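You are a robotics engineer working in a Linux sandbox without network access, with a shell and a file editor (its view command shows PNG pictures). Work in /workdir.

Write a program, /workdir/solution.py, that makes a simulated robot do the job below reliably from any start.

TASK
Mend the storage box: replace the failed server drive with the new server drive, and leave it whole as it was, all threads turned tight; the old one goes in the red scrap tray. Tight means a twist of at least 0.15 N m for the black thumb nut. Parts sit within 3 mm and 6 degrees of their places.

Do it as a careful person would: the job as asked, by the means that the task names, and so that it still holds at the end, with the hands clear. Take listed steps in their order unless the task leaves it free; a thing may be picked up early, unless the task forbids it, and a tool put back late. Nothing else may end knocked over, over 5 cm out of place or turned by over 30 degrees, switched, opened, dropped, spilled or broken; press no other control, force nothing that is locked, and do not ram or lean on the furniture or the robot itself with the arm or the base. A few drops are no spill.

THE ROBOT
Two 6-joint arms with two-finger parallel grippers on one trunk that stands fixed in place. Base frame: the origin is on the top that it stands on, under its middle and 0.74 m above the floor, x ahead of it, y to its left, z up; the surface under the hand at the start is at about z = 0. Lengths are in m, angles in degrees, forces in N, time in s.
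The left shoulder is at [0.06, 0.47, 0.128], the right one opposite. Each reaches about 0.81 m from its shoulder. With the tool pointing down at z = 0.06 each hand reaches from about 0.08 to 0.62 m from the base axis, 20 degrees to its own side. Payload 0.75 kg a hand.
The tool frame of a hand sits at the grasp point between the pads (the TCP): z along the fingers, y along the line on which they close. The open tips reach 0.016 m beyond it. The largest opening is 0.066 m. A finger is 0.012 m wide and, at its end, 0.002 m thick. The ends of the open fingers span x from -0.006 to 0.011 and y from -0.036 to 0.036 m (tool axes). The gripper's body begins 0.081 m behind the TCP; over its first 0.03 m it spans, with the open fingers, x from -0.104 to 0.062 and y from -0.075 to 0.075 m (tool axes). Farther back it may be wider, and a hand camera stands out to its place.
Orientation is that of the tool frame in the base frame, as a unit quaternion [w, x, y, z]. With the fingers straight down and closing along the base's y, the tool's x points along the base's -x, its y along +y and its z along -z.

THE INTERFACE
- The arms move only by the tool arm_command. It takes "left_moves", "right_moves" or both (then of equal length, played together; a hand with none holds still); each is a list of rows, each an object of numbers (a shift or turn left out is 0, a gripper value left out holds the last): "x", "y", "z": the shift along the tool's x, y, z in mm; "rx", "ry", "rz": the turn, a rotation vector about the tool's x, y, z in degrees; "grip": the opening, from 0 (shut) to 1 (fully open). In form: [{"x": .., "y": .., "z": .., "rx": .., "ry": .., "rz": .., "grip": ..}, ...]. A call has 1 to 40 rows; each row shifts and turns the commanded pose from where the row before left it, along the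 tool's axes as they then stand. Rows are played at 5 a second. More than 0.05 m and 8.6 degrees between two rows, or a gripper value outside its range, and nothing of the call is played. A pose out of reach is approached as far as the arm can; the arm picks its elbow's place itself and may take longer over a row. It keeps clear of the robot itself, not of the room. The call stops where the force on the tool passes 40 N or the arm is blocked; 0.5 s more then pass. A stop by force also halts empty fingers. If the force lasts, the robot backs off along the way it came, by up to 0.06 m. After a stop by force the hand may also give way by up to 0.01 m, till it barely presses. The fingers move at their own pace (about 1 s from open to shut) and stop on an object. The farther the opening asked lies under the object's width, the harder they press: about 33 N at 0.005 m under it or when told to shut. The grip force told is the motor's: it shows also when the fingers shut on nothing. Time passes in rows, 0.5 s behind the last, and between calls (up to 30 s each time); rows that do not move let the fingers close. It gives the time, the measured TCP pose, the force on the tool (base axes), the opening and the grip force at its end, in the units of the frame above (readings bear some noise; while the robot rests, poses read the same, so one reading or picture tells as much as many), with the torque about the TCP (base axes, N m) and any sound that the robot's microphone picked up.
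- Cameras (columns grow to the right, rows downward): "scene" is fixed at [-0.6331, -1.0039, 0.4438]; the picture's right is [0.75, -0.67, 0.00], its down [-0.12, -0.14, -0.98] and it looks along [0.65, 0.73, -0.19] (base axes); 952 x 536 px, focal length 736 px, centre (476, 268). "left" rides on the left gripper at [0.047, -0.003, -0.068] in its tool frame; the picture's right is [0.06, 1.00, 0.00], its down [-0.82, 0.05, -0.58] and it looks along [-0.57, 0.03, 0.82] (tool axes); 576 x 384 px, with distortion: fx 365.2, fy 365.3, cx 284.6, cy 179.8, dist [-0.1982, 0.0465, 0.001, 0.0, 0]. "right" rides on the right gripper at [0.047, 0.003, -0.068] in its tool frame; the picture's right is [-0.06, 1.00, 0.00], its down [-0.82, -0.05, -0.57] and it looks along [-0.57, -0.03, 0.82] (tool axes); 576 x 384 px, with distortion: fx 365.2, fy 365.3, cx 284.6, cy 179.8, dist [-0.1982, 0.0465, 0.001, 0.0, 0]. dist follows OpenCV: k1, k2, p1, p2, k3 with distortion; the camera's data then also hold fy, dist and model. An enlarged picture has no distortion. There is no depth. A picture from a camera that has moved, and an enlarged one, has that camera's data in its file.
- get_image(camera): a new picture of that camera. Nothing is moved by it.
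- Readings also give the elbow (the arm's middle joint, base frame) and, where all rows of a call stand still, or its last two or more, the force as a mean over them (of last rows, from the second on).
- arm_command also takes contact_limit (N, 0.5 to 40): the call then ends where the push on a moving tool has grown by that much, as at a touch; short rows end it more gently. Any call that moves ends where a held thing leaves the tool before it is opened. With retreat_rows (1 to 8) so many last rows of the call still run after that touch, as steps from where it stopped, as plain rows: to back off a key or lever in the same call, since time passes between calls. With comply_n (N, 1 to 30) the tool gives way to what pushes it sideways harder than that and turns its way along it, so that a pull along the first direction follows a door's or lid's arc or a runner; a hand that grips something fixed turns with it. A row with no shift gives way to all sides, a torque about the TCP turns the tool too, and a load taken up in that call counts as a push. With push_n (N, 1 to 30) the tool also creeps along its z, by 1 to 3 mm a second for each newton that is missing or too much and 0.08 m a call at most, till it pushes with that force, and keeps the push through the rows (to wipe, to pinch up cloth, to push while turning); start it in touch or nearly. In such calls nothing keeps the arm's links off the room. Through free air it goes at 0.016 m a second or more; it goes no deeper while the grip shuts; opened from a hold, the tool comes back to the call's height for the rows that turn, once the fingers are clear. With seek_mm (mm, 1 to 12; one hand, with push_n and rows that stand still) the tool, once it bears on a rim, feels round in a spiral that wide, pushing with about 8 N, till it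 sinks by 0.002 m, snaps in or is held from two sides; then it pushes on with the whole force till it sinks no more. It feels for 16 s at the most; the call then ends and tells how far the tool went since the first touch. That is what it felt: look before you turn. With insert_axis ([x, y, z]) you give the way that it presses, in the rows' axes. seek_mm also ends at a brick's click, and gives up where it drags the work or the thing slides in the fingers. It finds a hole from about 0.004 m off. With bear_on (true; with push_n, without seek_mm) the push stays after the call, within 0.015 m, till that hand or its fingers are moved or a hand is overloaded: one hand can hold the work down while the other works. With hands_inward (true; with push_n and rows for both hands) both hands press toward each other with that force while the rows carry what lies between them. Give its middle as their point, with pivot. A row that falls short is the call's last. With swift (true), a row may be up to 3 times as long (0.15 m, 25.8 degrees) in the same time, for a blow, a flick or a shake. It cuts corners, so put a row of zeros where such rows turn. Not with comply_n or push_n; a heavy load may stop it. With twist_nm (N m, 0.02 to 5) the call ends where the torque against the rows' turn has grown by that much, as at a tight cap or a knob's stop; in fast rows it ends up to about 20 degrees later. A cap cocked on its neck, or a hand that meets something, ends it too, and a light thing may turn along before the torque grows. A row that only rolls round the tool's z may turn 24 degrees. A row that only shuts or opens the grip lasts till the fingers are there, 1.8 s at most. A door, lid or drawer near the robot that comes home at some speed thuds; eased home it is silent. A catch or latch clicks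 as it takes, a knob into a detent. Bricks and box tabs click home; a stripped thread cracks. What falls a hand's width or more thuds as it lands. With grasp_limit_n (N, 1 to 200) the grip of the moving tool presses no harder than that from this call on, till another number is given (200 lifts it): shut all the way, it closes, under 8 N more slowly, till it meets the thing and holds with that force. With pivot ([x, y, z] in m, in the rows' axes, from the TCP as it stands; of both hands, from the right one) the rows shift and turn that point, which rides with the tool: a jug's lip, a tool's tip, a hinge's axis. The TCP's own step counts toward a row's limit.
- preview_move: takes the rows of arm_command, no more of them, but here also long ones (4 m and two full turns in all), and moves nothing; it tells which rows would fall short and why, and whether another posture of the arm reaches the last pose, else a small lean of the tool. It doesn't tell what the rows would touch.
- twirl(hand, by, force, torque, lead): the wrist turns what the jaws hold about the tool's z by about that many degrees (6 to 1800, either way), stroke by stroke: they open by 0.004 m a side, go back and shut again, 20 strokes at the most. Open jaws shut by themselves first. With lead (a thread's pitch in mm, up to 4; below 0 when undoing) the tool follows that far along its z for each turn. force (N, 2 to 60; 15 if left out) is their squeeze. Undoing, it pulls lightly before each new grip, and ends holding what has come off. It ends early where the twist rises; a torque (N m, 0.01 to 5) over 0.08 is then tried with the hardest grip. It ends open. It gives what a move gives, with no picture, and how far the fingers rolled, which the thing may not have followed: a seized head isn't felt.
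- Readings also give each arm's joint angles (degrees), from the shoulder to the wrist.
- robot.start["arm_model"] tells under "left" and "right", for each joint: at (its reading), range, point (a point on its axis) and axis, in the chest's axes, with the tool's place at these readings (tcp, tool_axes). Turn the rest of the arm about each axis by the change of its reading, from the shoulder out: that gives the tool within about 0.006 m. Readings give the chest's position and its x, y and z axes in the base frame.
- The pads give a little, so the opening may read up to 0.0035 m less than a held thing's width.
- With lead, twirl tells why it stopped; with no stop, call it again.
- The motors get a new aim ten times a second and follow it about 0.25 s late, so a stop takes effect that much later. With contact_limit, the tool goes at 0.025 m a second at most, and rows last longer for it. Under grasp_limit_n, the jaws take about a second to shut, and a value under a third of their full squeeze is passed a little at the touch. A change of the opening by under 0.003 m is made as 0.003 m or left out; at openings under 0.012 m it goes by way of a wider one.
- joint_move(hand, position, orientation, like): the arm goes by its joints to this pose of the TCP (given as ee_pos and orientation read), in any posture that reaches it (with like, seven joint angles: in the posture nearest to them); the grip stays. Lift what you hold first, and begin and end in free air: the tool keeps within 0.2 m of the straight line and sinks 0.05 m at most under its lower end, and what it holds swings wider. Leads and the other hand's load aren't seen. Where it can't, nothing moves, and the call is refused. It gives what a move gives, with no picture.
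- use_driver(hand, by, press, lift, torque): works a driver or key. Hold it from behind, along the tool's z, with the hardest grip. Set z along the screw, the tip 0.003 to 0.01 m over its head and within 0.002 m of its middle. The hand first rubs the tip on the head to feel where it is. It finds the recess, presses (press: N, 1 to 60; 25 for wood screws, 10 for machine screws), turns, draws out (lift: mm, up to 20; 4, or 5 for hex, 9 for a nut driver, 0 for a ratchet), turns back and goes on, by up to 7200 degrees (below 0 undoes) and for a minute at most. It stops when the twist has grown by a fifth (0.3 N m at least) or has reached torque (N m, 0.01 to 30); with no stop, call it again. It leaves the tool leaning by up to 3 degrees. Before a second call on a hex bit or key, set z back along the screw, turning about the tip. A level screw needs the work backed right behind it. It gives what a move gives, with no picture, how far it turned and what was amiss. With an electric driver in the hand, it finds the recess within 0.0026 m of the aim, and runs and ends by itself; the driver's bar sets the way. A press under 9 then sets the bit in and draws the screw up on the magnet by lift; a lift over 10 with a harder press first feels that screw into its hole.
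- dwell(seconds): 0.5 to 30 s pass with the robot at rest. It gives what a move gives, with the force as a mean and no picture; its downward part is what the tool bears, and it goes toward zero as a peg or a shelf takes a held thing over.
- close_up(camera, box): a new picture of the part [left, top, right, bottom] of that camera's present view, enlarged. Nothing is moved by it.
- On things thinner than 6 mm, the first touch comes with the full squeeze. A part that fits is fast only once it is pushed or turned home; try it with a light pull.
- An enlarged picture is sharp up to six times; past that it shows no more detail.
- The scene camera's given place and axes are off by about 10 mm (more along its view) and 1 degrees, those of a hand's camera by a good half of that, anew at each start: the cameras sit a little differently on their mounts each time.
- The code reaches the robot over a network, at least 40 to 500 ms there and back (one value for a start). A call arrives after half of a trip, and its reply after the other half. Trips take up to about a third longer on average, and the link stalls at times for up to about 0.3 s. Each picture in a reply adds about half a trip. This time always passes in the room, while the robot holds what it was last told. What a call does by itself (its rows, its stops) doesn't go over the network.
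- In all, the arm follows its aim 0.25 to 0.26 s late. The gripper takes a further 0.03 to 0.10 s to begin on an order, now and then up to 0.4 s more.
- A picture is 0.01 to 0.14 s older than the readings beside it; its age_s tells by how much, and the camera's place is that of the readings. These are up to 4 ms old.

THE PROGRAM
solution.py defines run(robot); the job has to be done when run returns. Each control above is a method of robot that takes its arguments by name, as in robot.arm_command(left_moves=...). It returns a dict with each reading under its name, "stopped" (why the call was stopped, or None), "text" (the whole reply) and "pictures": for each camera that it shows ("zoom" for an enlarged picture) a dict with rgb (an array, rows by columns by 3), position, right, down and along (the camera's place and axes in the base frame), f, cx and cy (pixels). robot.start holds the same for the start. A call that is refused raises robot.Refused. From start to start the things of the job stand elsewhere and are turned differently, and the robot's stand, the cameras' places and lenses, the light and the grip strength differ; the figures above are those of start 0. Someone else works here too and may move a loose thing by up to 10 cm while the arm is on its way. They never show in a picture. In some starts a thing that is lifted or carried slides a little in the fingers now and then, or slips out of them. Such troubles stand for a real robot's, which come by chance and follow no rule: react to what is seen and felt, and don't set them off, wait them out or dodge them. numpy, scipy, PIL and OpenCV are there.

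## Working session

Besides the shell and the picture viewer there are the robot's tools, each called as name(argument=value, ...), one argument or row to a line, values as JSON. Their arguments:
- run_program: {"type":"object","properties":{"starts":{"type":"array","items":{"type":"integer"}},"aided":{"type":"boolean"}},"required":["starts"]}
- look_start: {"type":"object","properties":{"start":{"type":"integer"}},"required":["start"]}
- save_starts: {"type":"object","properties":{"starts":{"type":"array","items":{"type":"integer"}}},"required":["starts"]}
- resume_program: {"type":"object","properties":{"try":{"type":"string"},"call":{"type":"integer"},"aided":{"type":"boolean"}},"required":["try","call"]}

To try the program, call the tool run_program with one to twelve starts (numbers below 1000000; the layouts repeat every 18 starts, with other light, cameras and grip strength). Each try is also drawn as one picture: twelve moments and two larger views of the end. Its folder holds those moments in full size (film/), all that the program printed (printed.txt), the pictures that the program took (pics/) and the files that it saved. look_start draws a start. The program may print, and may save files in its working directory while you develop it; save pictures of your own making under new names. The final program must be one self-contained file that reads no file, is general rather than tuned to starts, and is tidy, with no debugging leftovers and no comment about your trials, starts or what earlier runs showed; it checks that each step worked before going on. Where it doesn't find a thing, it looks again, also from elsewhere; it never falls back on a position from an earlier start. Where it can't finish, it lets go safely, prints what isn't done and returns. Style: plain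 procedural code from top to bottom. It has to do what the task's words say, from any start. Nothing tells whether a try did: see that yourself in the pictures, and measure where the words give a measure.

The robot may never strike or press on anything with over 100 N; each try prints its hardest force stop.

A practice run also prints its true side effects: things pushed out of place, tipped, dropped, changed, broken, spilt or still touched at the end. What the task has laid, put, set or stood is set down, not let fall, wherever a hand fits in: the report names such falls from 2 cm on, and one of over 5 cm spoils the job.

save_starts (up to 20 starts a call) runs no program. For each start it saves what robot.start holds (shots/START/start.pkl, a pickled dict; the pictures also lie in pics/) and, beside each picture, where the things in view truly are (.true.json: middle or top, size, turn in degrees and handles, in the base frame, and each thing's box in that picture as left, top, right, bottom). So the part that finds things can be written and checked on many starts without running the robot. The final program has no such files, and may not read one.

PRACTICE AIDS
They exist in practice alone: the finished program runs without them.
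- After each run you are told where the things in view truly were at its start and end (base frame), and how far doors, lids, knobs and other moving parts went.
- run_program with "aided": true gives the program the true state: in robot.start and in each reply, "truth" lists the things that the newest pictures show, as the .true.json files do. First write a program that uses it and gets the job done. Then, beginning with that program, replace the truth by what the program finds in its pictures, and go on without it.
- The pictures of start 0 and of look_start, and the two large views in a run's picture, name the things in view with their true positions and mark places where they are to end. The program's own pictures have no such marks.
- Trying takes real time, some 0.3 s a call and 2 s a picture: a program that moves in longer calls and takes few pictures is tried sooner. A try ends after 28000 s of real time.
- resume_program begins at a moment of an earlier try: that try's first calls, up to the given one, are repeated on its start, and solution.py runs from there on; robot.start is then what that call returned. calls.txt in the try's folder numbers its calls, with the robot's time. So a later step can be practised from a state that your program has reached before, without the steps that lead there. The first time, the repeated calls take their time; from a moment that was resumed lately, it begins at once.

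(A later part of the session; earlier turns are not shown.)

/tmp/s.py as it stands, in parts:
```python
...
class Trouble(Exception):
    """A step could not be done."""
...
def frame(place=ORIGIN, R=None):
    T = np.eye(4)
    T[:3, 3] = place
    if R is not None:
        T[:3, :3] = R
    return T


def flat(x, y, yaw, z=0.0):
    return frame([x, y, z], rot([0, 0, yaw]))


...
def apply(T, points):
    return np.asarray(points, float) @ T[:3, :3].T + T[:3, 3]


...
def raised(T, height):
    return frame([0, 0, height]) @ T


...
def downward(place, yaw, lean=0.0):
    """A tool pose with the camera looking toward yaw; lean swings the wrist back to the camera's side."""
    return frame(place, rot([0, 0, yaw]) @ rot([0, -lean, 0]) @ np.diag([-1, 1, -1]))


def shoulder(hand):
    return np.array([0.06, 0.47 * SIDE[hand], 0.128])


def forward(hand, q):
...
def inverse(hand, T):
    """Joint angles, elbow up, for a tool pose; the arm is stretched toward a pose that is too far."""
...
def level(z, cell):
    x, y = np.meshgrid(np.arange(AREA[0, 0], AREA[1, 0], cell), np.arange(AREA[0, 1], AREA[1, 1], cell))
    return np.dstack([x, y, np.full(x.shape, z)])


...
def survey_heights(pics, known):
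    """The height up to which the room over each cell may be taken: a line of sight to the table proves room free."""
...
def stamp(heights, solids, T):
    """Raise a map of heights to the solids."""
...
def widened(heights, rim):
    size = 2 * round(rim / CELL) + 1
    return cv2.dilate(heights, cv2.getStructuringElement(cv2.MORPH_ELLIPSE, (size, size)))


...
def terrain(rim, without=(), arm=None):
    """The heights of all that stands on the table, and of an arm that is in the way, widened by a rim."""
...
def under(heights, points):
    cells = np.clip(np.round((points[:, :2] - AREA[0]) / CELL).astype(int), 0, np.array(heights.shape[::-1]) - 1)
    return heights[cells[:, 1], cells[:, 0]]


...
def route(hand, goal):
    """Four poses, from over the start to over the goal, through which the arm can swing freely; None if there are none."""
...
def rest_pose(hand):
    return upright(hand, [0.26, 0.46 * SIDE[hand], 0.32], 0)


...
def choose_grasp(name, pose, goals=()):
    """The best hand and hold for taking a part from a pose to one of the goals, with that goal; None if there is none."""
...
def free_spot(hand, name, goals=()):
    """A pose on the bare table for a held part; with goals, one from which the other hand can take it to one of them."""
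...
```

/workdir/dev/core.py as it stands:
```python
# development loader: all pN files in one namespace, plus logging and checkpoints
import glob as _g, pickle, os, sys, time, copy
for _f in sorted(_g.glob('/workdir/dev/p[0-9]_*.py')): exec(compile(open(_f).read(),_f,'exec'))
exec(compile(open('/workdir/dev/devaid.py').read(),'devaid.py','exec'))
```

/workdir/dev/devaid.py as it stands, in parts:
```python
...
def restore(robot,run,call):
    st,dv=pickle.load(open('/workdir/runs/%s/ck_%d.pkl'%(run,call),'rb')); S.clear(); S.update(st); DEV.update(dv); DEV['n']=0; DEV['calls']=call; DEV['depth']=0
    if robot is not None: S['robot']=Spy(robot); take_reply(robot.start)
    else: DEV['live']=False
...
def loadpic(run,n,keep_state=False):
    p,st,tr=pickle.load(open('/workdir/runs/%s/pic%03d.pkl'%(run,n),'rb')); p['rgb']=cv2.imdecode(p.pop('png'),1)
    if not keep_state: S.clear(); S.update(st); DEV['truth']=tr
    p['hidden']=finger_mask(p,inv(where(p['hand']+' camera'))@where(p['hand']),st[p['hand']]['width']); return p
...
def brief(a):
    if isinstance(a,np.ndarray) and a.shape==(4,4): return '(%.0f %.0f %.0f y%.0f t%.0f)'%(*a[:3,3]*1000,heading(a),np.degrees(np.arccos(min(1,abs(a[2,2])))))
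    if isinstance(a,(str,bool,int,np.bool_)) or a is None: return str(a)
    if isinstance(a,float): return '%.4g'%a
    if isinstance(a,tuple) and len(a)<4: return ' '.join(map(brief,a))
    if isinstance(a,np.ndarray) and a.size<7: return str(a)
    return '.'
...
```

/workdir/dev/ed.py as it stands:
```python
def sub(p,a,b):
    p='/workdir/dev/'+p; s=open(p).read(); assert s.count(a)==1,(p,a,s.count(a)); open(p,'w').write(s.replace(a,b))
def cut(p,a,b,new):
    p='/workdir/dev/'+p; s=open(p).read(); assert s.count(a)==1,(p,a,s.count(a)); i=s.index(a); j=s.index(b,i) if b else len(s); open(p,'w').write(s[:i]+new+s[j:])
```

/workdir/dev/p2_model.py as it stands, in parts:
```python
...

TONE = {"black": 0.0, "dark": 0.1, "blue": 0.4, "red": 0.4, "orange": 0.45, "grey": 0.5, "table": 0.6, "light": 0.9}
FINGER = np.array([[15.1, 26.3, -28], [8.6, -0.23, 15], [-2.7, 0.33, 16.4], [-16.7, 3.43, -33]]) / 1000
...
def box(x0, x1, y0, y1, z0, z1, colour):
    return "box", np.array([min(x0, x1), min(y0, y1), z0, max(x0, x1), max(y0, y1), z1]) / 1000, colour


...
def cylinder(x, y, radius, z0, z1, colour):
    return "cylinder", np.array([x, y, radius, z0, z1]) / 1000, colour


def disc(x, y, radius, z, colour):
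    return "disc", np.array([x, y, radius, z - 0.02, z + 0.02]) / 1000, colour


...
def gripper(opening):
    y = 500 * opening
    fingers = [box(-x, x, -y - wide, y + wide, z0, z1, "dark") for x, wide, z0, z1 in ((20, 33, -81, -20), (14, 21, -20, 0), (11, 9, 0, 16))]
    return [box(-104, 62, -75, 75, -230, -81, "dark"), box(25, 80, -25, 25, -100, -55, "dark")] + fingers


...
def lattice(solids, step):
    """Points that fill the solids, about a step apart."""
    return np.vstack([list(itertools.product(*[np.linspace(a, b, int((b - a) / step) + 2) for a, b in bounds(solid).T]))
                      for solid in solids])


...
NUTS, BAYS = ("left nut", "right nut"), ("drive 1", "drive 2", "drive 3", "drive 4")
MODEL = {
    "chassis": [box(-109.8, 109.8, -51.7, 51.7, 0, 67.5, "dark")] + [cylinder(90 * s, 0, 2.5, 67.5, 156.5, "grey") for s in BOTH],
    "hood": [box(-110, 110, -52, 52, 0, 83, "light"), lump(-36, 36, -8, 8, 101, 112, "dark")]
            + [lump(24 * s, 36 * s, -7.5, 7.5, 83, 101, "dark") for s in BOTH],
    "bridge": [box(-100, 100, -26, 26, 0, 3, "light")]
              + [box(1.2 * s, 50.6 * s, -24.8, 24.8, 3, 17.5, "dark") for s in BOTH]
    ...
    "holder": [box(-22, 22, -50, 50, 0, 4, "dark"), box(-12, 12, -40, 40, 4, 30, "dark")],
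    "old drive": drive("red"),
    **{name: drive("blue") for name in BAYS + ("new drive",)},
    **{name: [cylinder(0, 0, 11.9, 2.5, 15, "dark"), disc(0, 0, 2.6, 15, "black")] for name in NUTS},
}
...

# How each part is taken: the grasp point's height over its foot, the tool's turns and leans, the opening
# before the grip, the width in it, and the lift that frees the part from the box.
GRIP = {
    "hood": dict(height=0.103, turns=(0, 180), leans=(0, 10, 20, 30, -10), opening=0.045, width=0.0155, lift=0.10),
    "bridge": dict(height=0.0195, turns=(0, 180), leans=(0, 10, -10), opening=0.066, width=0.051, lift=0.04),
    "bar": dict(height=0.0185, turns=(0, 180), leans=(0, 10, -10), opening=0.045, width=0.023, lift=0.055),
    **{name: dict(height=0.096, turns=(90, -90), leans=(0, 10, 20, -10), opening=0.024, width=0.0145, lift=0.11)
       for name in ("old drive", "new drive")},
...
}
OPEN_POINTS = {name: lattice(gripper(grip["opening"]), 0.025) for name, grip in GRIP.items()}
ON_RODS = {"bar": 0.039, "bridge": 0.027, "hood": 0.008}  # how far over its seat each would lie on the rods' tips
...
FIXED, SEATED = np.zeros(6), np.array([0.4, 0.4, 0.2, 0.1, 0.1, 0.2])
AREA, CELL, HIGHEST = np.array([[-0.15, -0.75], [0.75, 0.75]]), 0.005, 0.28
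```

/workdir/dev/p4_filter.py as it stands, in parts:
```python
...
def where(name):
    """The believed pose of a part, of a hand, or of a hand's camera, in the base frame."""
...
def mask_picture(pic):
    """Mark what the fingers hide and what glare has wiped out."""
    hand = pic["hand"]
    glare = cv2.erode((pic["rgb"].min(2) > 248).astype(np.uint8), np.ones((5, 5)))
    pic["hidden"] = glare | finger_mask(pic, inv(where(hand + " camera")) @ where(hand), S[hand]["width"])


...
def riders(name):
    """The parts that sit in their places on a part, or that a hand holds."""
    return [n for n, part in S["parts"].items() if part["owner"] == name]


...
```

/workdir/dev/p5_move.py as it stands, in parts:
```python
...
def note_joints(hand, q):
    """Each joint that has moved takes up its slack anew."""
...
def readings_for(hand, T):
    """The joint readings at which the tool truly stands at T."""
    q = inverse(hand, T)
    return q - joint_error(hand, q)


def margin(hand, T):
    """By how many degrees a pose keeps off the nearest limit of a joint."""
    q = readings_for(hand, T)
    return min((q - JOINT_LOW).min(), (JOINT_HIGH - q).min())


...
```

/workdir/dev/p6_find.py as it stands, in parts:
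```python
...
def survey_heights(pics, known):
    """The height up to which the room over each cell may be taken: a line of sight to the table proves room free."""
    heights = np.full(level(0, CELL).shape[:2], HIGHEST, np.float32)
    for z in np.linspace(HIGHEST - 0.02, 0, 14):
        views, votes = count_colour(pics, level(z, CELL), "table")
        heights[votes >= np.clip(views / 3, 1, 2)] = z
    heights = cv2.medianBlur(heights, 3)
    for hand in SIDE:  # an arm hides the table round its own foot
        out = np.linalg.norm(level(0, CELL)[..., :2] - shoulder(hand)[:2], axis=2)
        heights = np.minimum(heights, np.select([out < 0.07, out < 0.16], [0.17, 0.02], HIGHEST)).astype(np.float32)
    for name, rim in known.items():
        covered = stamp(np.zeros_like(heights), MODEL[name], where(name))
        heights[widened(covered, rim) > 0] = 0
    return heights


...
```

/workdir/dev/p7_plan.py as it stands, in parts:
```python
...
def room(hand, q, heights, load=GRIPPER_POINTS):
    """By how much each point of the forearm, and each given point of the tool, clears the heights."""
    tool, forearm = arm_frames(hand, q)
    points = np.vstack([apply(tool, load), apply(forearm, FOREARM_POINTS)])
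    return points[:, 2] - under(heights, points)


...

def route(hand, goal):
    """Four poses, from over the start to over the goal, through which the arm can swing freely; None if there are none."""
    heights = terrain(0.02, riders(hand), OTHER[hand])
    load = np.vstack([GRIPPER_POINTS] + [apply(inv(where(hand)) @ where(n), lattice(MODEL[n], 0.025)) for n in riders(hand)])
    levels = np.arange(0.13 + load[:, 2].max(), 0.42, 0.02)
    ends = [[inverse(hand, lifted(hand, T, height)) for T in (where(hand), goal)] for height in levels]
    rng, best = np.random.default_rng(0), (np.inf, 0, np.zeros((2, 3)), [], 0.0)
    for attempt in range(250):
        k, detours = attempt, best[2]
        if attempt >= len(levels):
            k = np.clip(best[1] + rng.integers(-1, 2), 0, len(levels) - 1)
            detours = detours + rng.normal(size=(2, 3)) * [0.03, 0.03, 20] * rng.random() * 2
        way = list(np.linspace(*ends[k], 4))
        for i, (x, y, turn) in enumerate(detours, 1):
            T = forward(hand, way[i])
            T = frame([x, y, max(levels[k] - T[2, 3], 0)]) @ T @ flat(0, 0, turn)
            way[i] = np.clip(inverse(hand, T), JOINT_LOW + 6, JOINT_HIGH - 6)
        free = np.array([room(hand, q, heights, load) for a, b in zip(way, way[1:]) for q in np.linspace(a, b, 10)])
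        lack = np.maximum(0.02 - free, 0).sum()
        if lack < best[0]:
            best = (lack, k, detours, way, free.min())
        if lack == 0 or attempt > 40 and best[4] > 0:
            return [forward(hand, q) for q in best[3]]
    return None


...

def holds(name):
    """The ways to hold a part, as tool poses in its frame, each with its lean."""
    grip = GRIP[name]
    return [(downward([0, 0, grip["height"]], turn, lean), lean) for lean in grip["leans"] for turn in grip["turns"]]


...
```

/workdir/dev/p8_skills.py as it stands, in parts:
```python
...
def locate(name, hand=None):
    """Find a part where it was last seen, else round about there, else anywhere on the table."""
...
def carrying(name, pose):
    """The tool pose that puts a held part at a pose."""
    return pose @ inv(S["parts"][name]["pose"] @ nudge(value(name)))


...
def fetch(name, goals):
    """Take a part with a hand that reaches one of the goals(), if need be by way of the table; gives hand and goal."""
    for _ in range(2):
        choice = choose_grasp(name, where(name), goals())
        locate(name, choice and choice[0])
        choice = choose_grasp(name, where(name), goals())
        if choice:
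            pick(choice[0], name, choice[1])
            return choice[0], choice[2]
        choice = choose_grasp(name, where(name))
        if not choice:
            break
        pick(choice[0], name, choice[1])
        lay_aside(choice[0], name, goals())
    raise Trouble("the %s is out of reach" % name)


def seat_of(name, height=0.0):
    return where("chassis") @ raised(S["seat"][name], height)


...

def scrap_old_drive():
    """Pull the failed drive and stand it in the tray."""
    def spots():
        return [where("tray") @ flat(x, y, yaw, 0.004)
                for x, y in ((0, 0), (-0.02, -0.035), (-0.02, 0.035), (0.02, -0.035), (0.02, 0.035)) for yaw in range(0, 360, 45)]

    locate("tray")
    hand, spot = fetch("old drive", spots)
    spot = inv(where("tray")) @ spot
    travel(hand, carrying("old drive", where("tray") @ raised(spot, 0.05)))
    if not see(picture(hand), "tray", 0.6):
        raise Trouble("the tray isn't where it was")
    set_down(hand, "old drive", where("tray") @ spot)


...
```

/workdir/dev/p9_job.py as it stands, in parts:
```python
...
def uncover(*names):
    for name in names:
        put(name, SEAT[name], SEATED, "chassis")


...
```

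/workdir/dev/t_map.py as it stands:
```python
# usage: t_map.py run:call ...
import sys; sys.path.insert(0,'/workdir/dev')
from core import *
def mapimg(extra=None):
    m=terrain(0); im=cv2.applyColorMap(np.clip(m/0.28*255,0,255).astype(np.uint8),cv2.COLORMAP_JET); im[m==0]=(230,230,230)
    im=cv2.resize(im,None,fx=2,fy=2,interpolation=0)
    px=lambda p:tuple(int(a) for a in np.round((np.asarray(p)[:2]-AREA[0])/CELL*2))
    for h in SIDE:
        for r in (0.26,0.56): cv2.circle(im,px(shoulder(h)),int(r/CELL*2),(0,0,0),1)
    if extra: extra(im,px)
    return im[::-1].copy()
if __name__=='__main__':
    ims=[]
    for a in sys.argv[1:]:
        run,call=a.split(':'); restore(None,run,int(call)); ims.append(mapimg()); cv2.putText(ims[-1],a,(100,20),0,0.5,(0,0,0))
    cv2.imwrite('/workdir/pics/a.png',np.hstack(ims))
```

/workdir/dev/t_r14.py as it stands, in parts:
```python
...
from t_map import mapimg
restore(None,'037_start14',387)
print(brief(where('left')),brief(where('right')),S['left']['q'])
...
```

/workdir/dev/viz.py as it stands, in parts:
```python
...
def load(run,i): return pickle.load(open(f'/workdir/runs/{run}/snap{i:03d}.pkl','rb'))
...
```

View /workdir/pics/a.png

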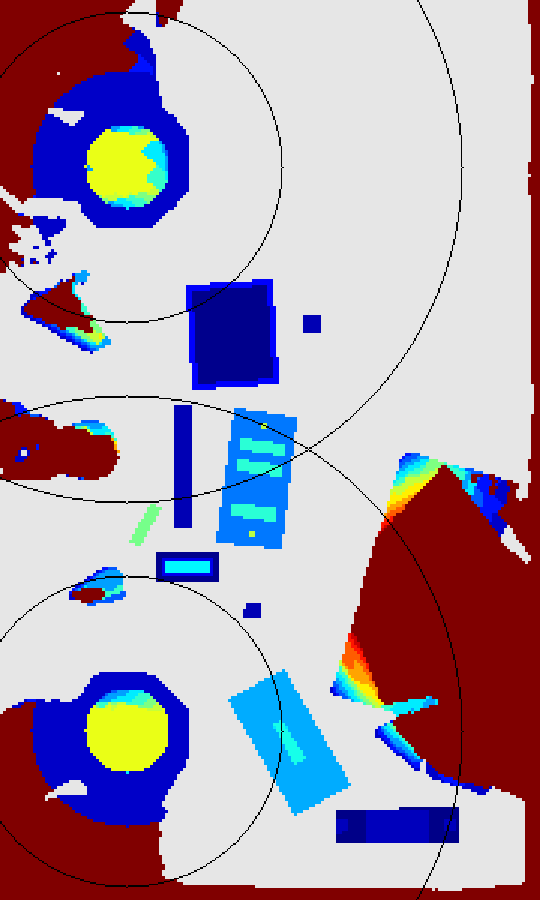

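```bash
cd /workdir; cat dev/ed.py; cat > dev/t_plan.py <<'E'
# offline: kinematic walk through the job on all layouts; usage t_plan.py [layouts]
import sys; sys.path.insert(0,'/workdir/dev')
from core import *
import core, glob
from t_map import mapimg
from multiprocessing import Pool
RUNS={0:'033_start0',1:'033_start1',2:'037_start20',3:'036_start3',4:'033_start4',5:'033_start5',6:'037_start6',7:'036_start7',8:'036_start8',9:'037_start9',10:'036_start10',
 11:'037_start11',12:'037_start12',13:'037_start13',14:'037_start14',15:'037_start15',16:'037_start16',17:'037_start17'}
def setup(k):
    run=RUNS[k]; cks=sorted(int(f.split('_')[-1][:-4]) for f in glob.glob('/workdir/runs/%s/ck_*'%run)); restore(None,run,cks[1])
    S.setdefault('running',{})
    f='/workdir/dev/maps/%d.npy'%k
    if os.path.exists(f): S['heights']=np.load(f)
    else:
        pics=[]
        for n in range(5,29):
            p=pickle.load(open('/workdir/runs/%s/pic%03d.pkl'%(run,n),'rb'))[0]; p['rgb']=cv2.imdecode(p.pop('png'),1)
            note_joints(p['hand'],p['q']); p['eye']=inv(where(p['hand']+' camera')); S[p['hand']]['width']=0.066; mask_picture(p); pics.append(p)
        S['heights']=survey_heights(pics,{"chassis": 0.04, "tray": 0.02, "holder": 0.03}); np.save(f,S['heights'])
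    for h in SIDE: at(h,rest_pose(h))
def at(h,T): S[h]['q']=readings_for(h,T)
def grab(hand,name,hold,lift):
    T=raised(where(name)@hold,lift); at(hand,T); put(name,inv(hold),FIXED,hand)
def drop(hand,name,pose,owner=None):
    put(name,pose,FIXED,owner); at(hand,rest_pose(hand))
def way(hand,name,pose,log):
    if not route(hand,carrying(name,pose)): log.append('NOWAY '+name)
def kfetch(name,goals,log):
    for k in range(2):
        lift=GRIP[name]['lift'] if S['parts'][name]['owner'] else 0.04
        c=choose_grasp(name,where(name),goals)
        if c: grab(c[0],name,c[1],lift); return c[0],c[2]
        c=choose_grasp(name,where(name))
        if not c: break
        grab(c[0],name,c[1],lift); p=free_spot(c[0],name,goals); drop(c[0],name,p); log.append('relay '+name+brief(p))
    raise Trouble(name+' out of reach')
def robust(name,rng,n=24):
    p0=where(name); space=terrain(0.003,[name]); pts=lattice(MODEL[name],0.01); ok=[]
    for _ in range(400):
        a,r=rng.uniform(0,6.283),rng.uniform(0.04,0.1); p=frame([r*np.cos(a),r*np.sin(a),0])@p0
        if under(space,apply(p,pts)).max()>0: continue
        put(name,p,FIXED); ok.append(bool(choose_grasp(name,p)))
        if len(ok)>=n: break
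    put(name,p0,FIXED); return np.mean(ok) if ok else 1
def walk(arg):
    k,bay=arg; setup(k); log=[]; rb={}; rng=np.random.default_rng(1); im=None; t=time.time(); hands=''
    try:
        for name in NUTS+('hood','bridge','bar'):
            if name=='bridge': uncover('bridge','bar',*BAYS)
            hand,_=kfetch(name,(),log); hands+=hand[0]; drop(hand,name,free_spot(hand,name))
        b=BAYS[bay]; del S['parts'][b]; S['seat']['old drive']=S['seat']['new drive']=S['seat'][b]; put('old drive',S['seat'][b],SEATED,'chassis')
        hand,spot=kfetch('old drive',tray_spots(),log); way(hand,'old drive',raised(spot,.05),log); drop(hand,'old drive',spot); hands+=' '+hand[0]
        im=mapimg(); cv2.putText(im,str(k),(20,30),0,1,(255,255,255),2)
        for name in ('new drive','bar','bridge','hood')+NUTS:
            if name!='new drive' and ROB: t0=time.time(); rb[name]=robust(name,rng); t+=time.time()-t0
            hand,g=kfetch(name,[seat_of(name)@flat(0,0,y) for y in (range(0,360,60) if name in NUTS else [0])],log); hands+=hand[0]
            way(hand,name,raised(g,GRIP[name]['lift']),log); drop(hand,name,S['seat'][name],'chassis')
    except Trouble as e: log.append('FAIL '+str(e))
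    return '%2d b%d %s %3.0fs %s %s'%(k,bay,hands,time.time()-t,' '.join('%.2f'%v for v in rb.values()),' | '.join(log)),im,list(rb.values())
ROB='-n' not in sys.argv
if __name__=='__main__':
    os.makedirs('/workdir/dev/maps',exist_ok=True)
    ks=[int(a) for a in sys.argv[1:] if a[0]!='-'] or range(18)
    jobs=[(k,b) for k in ks for b in (range(4) if '-b' in sys.argv else [k%4])]
    with Pool(os.cpu_count()) as P: R=P.map(walk,jobs,1)
    for r in R: print(r[0])
    rb=[r[2] for r in R if len(r[2])==5]
    if rb: print('robust',np.round(np.mean(rb,0)*100),len(rb))
    ims=[r[1] for r in R if r[1] is not None][:18]; ims+=[ims[0]*0]*(-len(ims)%6)
    cv2.imwrite('/workdir/pics/a.png',cv2.resize(np.vstack([np.hstack(ims[i:i+6]) for i in range(0,len(ims),6)]),None,fx=.8,fy=.8,interpolation=cv2.INTER_AREA))
E
nproc; cd dev; python3 - <<'E'
from ed import *
sub('p2_model.py','''((20, 33, -81, -20), (14, 21, -20, 0), (11, 9, 0, 16))]
    return [box(-104, 62, -75, 75, -230, -81, "dark"), box(25, 80, -25, 25, -100, -55, "dark")] + fingers''',
'''((24, 33, -81, -20), (14, 21, -20, 0), (11, 9, 0, 16))]
    rail, wrist = box(-42, 42, -75, 75, -115, -78, "dark"), box(-45, 45, -45, 45, -230, -115, "dark")
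    return fingers + [rail, wrist, box(-108, -30, -30, 30, -165, -90, "dark"), box(25, 66, -22, 22, -100, -60, "dark")]''')
sub('p2_model.py','''[cylinder(0, 0, 11.9, 2.5, 15, "dark"), disc(0, 0, 2.6, 15, "black")]''','''[cylinder(0, 0, 11.9, 2.5, 15, "dark")]''')
sub('p2_model.py','"black": 0.0, ','')
sub('p8_skills.py','''def scrap_old_drive():
    """Pull the failed drive and stand it in the tray."""
    def spots():
        return [where("tray") @ flat(x, y, yaw, 0.004)
                for x, y in ((0, 0), (-0.02, -0.035), (-0.02, 0.035), (0.02, -0.035), (0.02, 0.035)) for yaw in range(0, 360, 45)]

    locate("tray")
    hand, spot = fetch("old drive", spots)''','''def tray_spots():
    return [where("tray") @ flat(x, y, yaw, 0.004)
            for x, y in ((0, 0), (-0.02, -0.035), (-0.02, 0.035), (0.02, -0.035), (0.02, 0.035)) for yaw in range(0, 360, 45)]


def scrap_old_drive():
    """Pull the failed drive and stand it in the tray."""
    locate("tray")
    hand, spot = fetch("old drive", tray_spots)''')
E
cd ..; export OMP_NUM_THREADS=1 OPENBLAS_NUM_THREADS=1; time timeout 550 python3 dev/t_plan.py
```

```text
def sub(p,a,b):
    p='/workdir/dev/'+p; s=open(p).read(); assert s.count(a)==1,(p,a,s.count(a)); open(p,'w').write(s.replace(a,b))
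def cut(p,a,b,new):
    p='/workdir/dev/'+p; s=open(p).read(); assert s.count(a)==1,(p,a,s.count(a)); i=s.index(a); j=s.index(b,i) if b else len(s); open(p,'w').write(s[:i]+new+s[j:])
2
 0 b0 lrlll llllllr   1s 0.96 0.75 1.00 0.67 0.50 relay new drive(290 -10 0 y180 t0)
 1 b1 lrrrr lrrrrlr   1s 0.75 0.46 1.00 0.67 0.21 
 2 b2 rrrrr rrrrrrr   1s 0.75 0.88 1.00 0.46 0.50 
 3 b3 lllll lllllll   1s 0.71 0.79 1.00 0.46 0.54 
 4 b0 lrrrr lrrrrlr   1s 0.75 0.79 1.00 0.42 0.50 
 5 b1 lrrll lrllrlr   1s 0.75 0.79 1.00 0.46 0.50 
 6 b2 lrlll lrllllr   1s 0.92 0.71 1.00 0.75 0.17 
 7 b3 lrlll lrllllr   1s 0.92 0.75 1.00 0.29 0.33 
 8 b0 lrrrr lrrrrlr   1s 0.83 0.75 1.00 0.58 0.46 
 9 b1 lrrrr lrrrrlr   1s 0.83 0.83 0.71 0.79 0.62 
10 b2 lrrll lrllrlr   1s 0.96 0.88 0.88 0.79 0.50 
11 b3 rrrrr rrrrrrr   1s 0.33 0.46 1.00 0.54 0.50 
12 b0 lrrrr lrrrrlr   1s 0.54 0.71 1.00 0.54 0.33 
13 b1 lrrrr lrrrrlr   1s 0.71 0.79 1.00 0.29 0.25 
14 b2 lrrrr lrrrrlr   2s 0.12 0.42 1.00 0.25 0.29 relay old drive(170 -50 0 y150 t0)
15 b3 lrrrr lrrrrlr   1s 0.83 0.62 1.00 0.46 0.50 relay old drive(130 30 0 y150 t0)
16 b0 rrrrr rrrrrrr   1s 0.75 0.71 0.79 0.54 0.54 
17 b1 lrrlr lrrlrlr   1s 0.83 0.92 1.00 0.29 0.46 
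robust [74. 72. 97. 51. 43.] 18
real	0m50.483s
user	1m35.748s
sys	0m1.652s
```

```bash
cd /workdir/dev; python3 - <<'E'
from ed import *
cut('p7_plan.py','def holds(name):',None,'''def holds(name, spare=False):
    """The ways to hold a part, as tool poses in its frame, each with its drawback; spare ones are for tight corners."""
    grip = GRIP[name]
    leans, shifts = ((0, 15, -15, 30, -30), (0, grip["aside"], -grip["aside"])) if spare else (grip["leans"], (0,))
    return [(downward([shift, 0, grip["height"] - PAD], turn, lean) @ frame([0, 0, -PAD]), abs(lean) / 4 + 100 * abs(shift))
            for shift in set(shifts) for lean in leans for turn in grip["turns"]]


def obstacles(name, rim, extra=()):
    """What the gripper has to clear at a part: where that stands on the table, and where it sits in the box."""
    maps = [terrain(0, without) for without in ([name], [name, "chassis"] + riders("chassis"))]
    maps = [widened(stamp(heights, extra, where("tray")), rim) for heights in maps]
    return [np.where(heights > 0, heights, -1) for heights in maps]


def ease(hand, name, pose, hold, maps, lift=0.05):
    """How easily a hand holds a part at a pose and lifts it from there, up to 15; at 0 it only just can."""
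    T, in_box = pose @ hold, pose[2, 3] > 0.012
    reach = min(margin(hand, T), margin(hand, raised(T, GRIP[name]["lift"] if in_box else lift)), 15)
    return reach if reach < 0 else min(reach, 1000 * room(hand, inverse(hand, T), maps[int(in_box)], OPEN_POINTS[name]).min())


def distances(taken):
    return cv2.distanceTransform((~taken).astype(np.uint8), cv2.DIST_L2, 5) * CELL


def bare_places(hand, name):
    """The places on the table that a hand reaches, the roomiest first, and a map of how much bare table is round each."""
    heights, places = terrain(0, [name]), level(0, 0.02).reshape(-1, 3)
    space, clear = distances(heights > 0), distances(heights > 0.06)
    reach = np.linalg.norm(places[:, :2] - shoulder(hand)[:2], axis=1)
    worth = np.minimum(under(clear, places), TUNE[0]) + TUNE[1] * np.minimum(under(space, places), TUNE[2])
    worth -= TUNE[3] * np.linalg.norm(places - where("chassis")[:3, 3], axis=1) + TUNE[4] * np.maximum(np.abs(reach - 0.39) - TUNE[5], 0)
    good = (reach > 0.26) & (reach < 0.56) & (places[:, 0] > 0.05) & (under(space, places) > 0.025)
    return places[good][np.argsort(-worth[good])], space


def choose_grasp(name, pose, goals=()):
    """The best hand and hold for taking a part from a pose to one of the goals, with that goal; None if there is none."""
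    elbow_room = {hand: np.log(1 + len(bare_places(hand, name)[0])) * (name in ON_RODS) for hand in SIDE}
    for rim, spare in ((0.015, False), (0.01, False), (0.01, True), (0.005, False), (0.005, True)):
        maps, best = obstacles(name, rim), (-np.inf, None)
        for hand, (hold, drawback) in itertools.product(SIDE, holds(name, spare and not goals and pose[2, 3] < 0.012)):
            start = ease(hand, name, pose, hold, maps)
            for goal in (goals or [pose]) if start > 1 else ():
                least = min(start, ease(hand, name, goal, hold, maps))
                worth = least - drawback - np.linalg.norm(pose[:3, 3] - shoulder(hand)) + 3 * elbow_room[hand]
                if least > 1 and worth > best[0]:
                    best = (worth, (hand, hold, goal))
        if best[1]:
            return best[1]
    return None


def free_spot(hand, name, goals=()):
    """A pose on the bare table for a held part; with goals, one from which a hand can take it to one of them."""
    hold, corners = inv(where(name)) @ where(hand), lattice(MODEL[name], 0.02)
    places, space = bare_places(hand, name)
    barred = []
    for rim, least in ((0.05, 10), (0.035, 6), (0.02, 2)):
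        maps = obstacles(name, 0.01 + rim / 2, FULL_TRAY)
        near = obstacles(name, 0.01)
        onward = [(taker, way) for taker in SIDE for way, _ in holds(name)
                  if any(ease(taker, name, goal, way, near) > least for goal in goals)]
        for place, yaw in itertools.product(places[under(space, places) > rim], range(0, 360, 30)):
            pose = flat(*place[:2], yaw)
            if (under(space, apply(pose, corners)).min() > rim and ease(hand, name, pose, hold, maps, 0.12) > least
                    and (not goals or any(ease(taker, name, pose, way, maps, 0.12) > least for taker, way in onward))
                    and all(np.linalg.norm(gap(pose, tried) / [80, 80, 80, 45, 45, 45]) > 1 for tried in barred)):
                if route(hand, raised(pose, 0.04) @ hold):
                    return pose
                barred.append(pose)
                if len(barred) % 5 == 0:
                    break
    raise Trouble("there is no free spot for the " + name)
TUNE = eval(__import__("os").environ.get("TUNE", "0.2, 0.5, 0.14, 0.05, 1, 0.08"))
''')
cut('p7_plan.py','def route(hand, goal):','    load = np','''def route(hand, goal, rim=0.02):
    """Four poses, from over the start to over the goal, through which the arm can swing freely; None if there are none."""
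    heights = terrain(rim, riders(hand), OTHER[hand])
''')
sub('p7_plan.py','''            return [forward(hand, q) for q in best[3]]
    return None''','''            return [forward(hand, q) for q in best[3]]
    return route(hand, goal, 0.005) if rim > 0.005 else None''')
cut('p2_model.py','# How each part is taken','OPEN_POINTS =','''# How each part is taken: the grasp point's height over its foot, the tool's turns and leans, how far aside of the middle
# it may be held at need, the opening before the grip, the width in it, and the lift that frees the part from the box.
GRIP = {
    "hood": dict(height=0.103, turns=(0, 180), leans=(0, 10, 20, 30, -10), aside=0, opening=0.045, width=0.0155, lift=0.10),
    "bridge": dict(height=0.0195, turns=(0, 180), leans=(0, 10, -10), aside=0.026, opening=0.066, width=0.051, lift=0.04),
    "bar": dict(height=0.0185, turns=(0, 180), leans=(0, 10, -10), aside=0.06, opening=0.04, width=0.023, lift=0.055),
    **{name: dict(height=0.096, turns=(90, -90), leans=(0, 10, 20, 30, -10), aside=0, opening=0.024, width=0.0145, lift=0.11)
       for name in ("old drive", "new drive")},
    **{name: dict(height=0.0195, turns=range(0, 360, 30), leans=(0,), aside=0, opening=0.04, width=0.022, lift=0.02)
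       for name in NUTS},
}
PAD = 0.01  # how far beyond the TCP the pads bear on a part
FULL_TRAY = [box(-45, 45, -70, 70, 0, 105, "red")]  # the room that the old drive may take up in the tray
''')
E
cd ..; export OMP_NUM_THREADS=1 OPENBLAS_NUM_THREADS=1; time timeout 550 python3 dev/t_plan.py
```

```text
 0 b0 lrllr llrlllr   2s 1.00 1.00 1.00 1.00 1.00 relay new drive(310 -10 0 y90 t0)
 1 b1 lrrrr lrrrrlr   2s 1.00 1.00 1.00 1.00 1.00 
 2 b2 rrrrr rrrrrrr   1s 1.00 1.00 1.00 1.00 1.00 
 3 b3 lllll lllllll   1s 0.88 1.00 1.00 1.00 1.00 
 4 b0 lrrrr lrrrrlr   1s 1.00 1.00 1.00 1.00 1.00 
 5 b1 lrrll lrllrlr   1s 1.00 1.00 1.00 1.00 1.00 
 6 b2 lrlll lrllllr   1s 1.00 0.96 1.00 1.00 1.00 
 7 b3 lrlll lrllllr   1s 0.96 1.00 1.00 1.00 1.00 
 8 b0 lrrrr lrrrrlr   1s 1.00 1.00 1.00 1.00 1.00 
 9 b1 lrrrr lrrrrlr   1s 1.00 1.00 1.00 1.00 1.00 
10 b2 lrllr lrrlllr   1s 1.00 1.00 1.00 1.00 1.00 
11 b3 rrrrr rrrrrrr   1s 1.00 1.00 1.00 1.00 1.00 
12 b0 lrrrr lrrrrlr   1s 1.00 1.00 1.00 1.00 1.00 
13 b1 lrrrr lrrrrlr   1s 1.00 1.00 1.00 1.00 1.00 
14 b2 lrrrr rrrrrlr   1s 0.88 0.88 1.00 1.00 1.00 
15 b3 lrrrr lrrrrlr   1s 1.00 1.00 1.00 1.00 1.00 
16 b0 rrrrr rrrrrrr   1s 1.00 1.00 1.00 1.00 1.00 
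17 b1 lrrrl lrlrrlr   1s 1.00 1.00 1.00 1.00 1.00 
robust [ 98.  99. 100. 100. 100.] 18
real	0m33.672s
user	1m5.132s
sys	0m0.190s
```

View /workdir/pics/a.png

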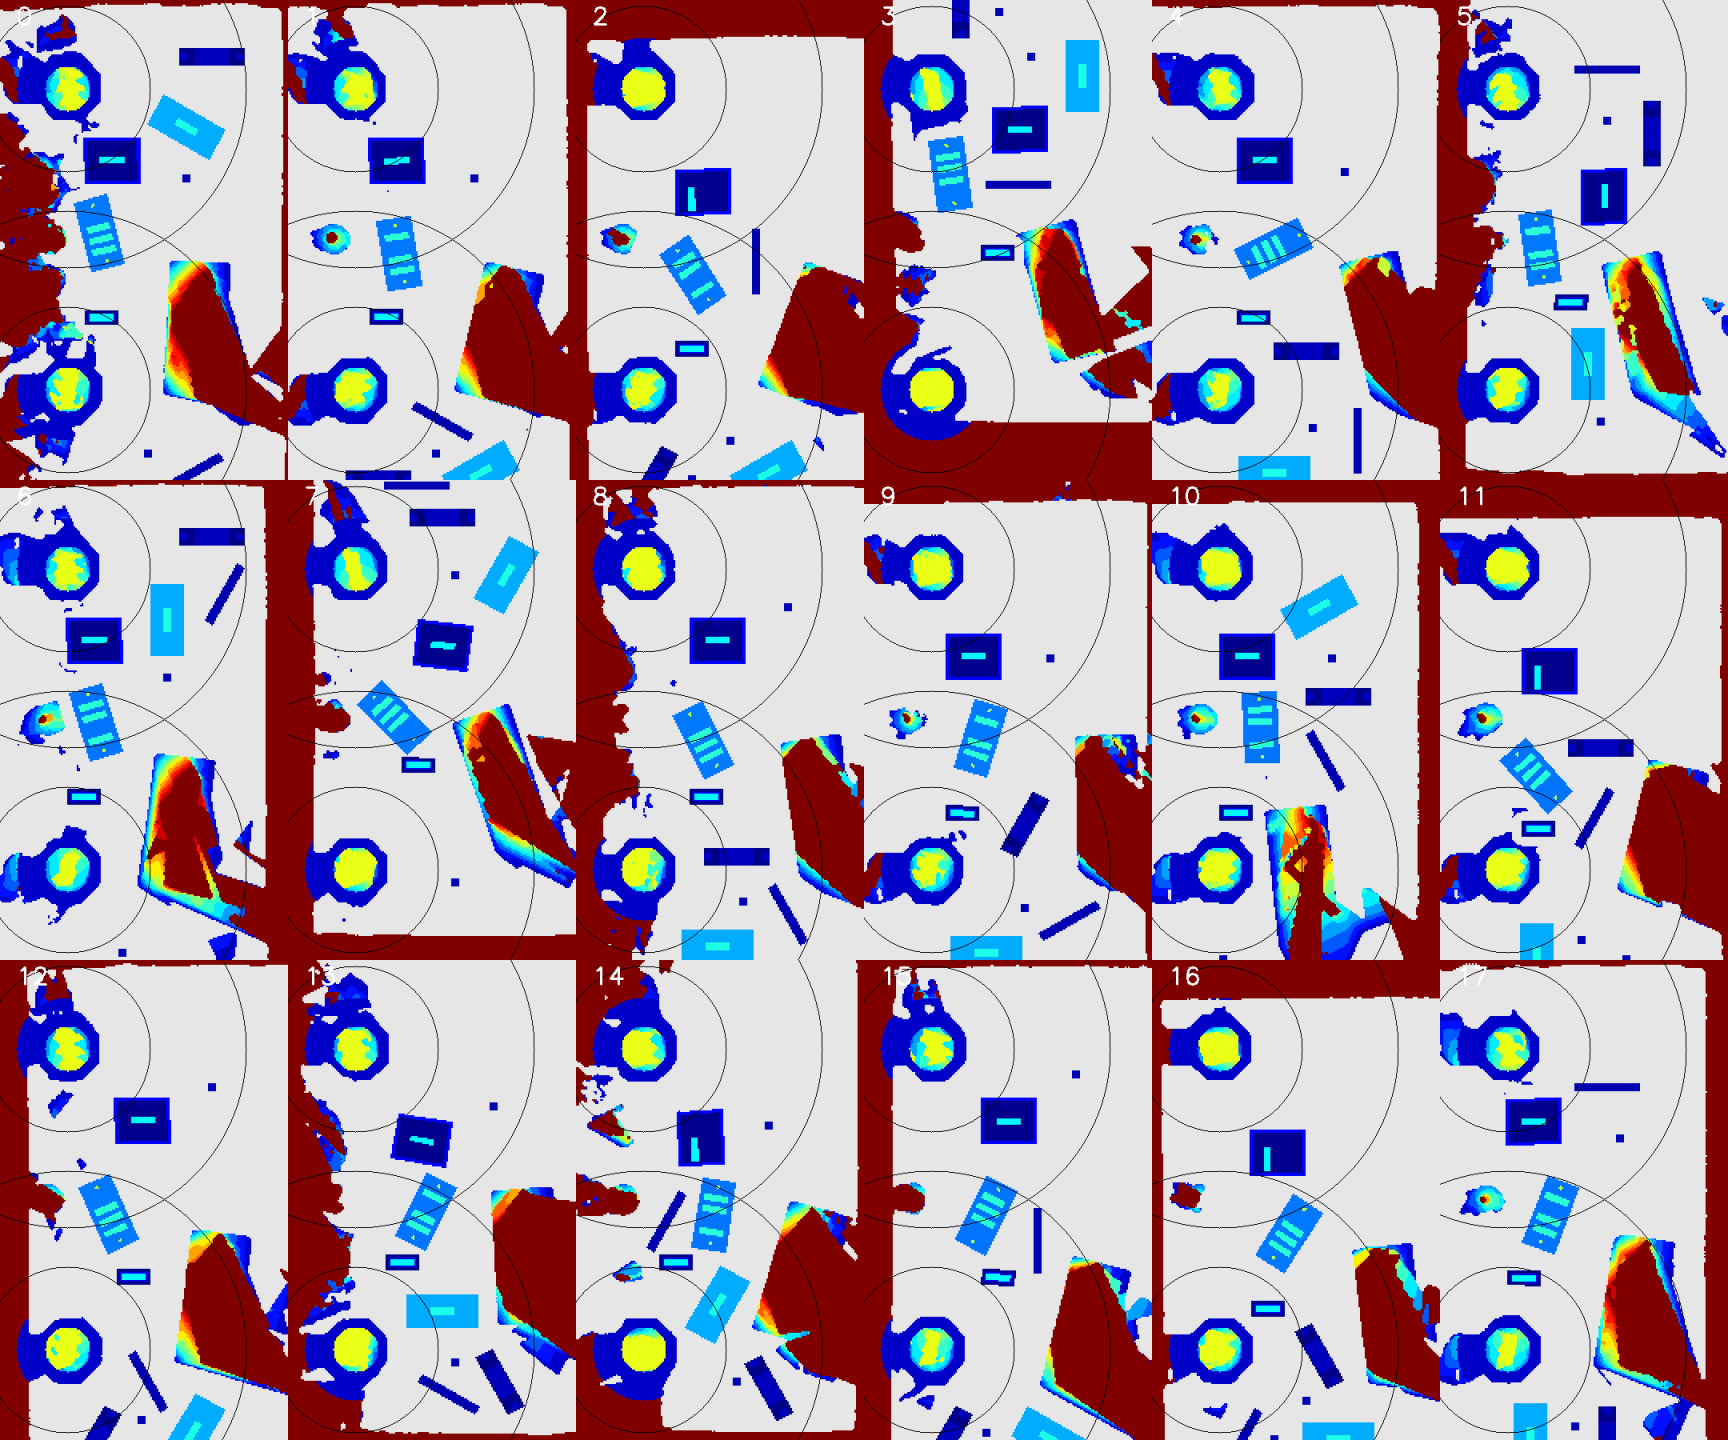

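```bash
cd /workdir/dev; python3 - <<'E'
from ed import *
sub('p2_model.py','np.array([[-0.15, -0.75], [0.75, 0.75]])','np.array([[-0.15, -1.0], [0.75, 1.0]])')
sub('p6_find.py','''    heights = cv2.medianBlur(heights, 3)
''','''    heights = np.pad(cv2.medianBlur(heights, 3)[1:-1, 1:-1], 1, constant_values=HIGHEST)
''')
sub('t_plan.py','fx=.8,fy=.8','fx=.7,fy=.7')
E
rm maps/*; cd ..; export OMP_NUM_THREADS=1 OPENBLAS_NUM_THREADS=1; time timeout 550 python3 dev/t_plan.py | grep -v "1.00 1.00 1.00 1.00 1.00 $"; cp pics/a.png pics/b.png;  timeout 550 python3 dev/t_plan.py -b -n | grep "relay\|FAIL\|NOWAY"
```

```text
 0 b0 lrlll llllllr   1s 1.00 1.00 1.00 1.00 1.00 relay new drive(310 0 0 y90 t0)
 1 b1 lrrrr lrrrrlr   1s 0.96 0.92 1.00 1.00 1.00 
 2 b2 rrrrr rrrrrrr   1s 1.00 0.96 1.00 1.00 1.00 
 4 b0 lrrrr lrrrrlr   1s 0.50 1.00 1.00 1.00 1.00 
 8 b0 lrrrr lrrrrlr   1s 0.62 1.00 1.00 1.00 1.00 
10 b2 lrllr lrrlllr   1s 1.00 0.92 1.00 1.00 1.00 
11 b3 rrrrr rrrrrrr   1s 1.00 0.79 0.96 1.00 1.00 
12 b0 lrrrr lrrrrlr   2s 0.96 1.00 0.79 1.00 1.00 
13 b1 lrrrr lrrrrlr   1s 0.58 1.00 1.00 1.00 1.00 
14 b2 lrrrr rrrrrlr   2s 0.96 0.46 1.00 1.00 1.00 
15 b3 lrrrr lrrrrlr   1s 0.88 1.00 1.00 1.00 1.00 
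16 b0 rrrrr rrrrrrr   1s 1.00 1.00 0.75 1.00 1.00 
robust [ 91.  95.  97. 100. 100.] 18
 0 b0 lrlll llllllr   1s  relay new drive(310 0 0 y90 t0)
 0 b1 lrlll lrllllr   1s  relay new drive(450 -640 0 y90 t0)
 1 b2 lrrrr lrrrrlr   2s  relay old drive(70 -140 0 y150 t0)
 1 b3 lrrrr lrrrrlr   2s  relay old drive(70 -100 0 y150 t0)
 6 b3 lrlll lrllllr   1s  relay old drive(290 -60 0 y0 t0)
 8 b1 lrrrr lrrrrlr   3s  relay old drive(130 -120 0 y0 t0)
 8 b2 lrrrr lrrrrlr   2s  relay old drive(130 -120 0 y0 t0)
 8 b3 lrrrr lrrrrlr   2s  relay old drive(370 -60 0 y0 t0)
12 b2 lrrrr lrrrrlr   3s  relay old drive(310 -80 0 y0 t0)
12 b3 lrrrr lrrrrlr   3s  relay old drive(310 -80 0 y0 t0)
13 b0 lrrrr llrrrlr   1s  relay new drive(150 0 0 y-60 t0)
real	1m12.993s
user	2m16.852s
sys	0m6.460s
```

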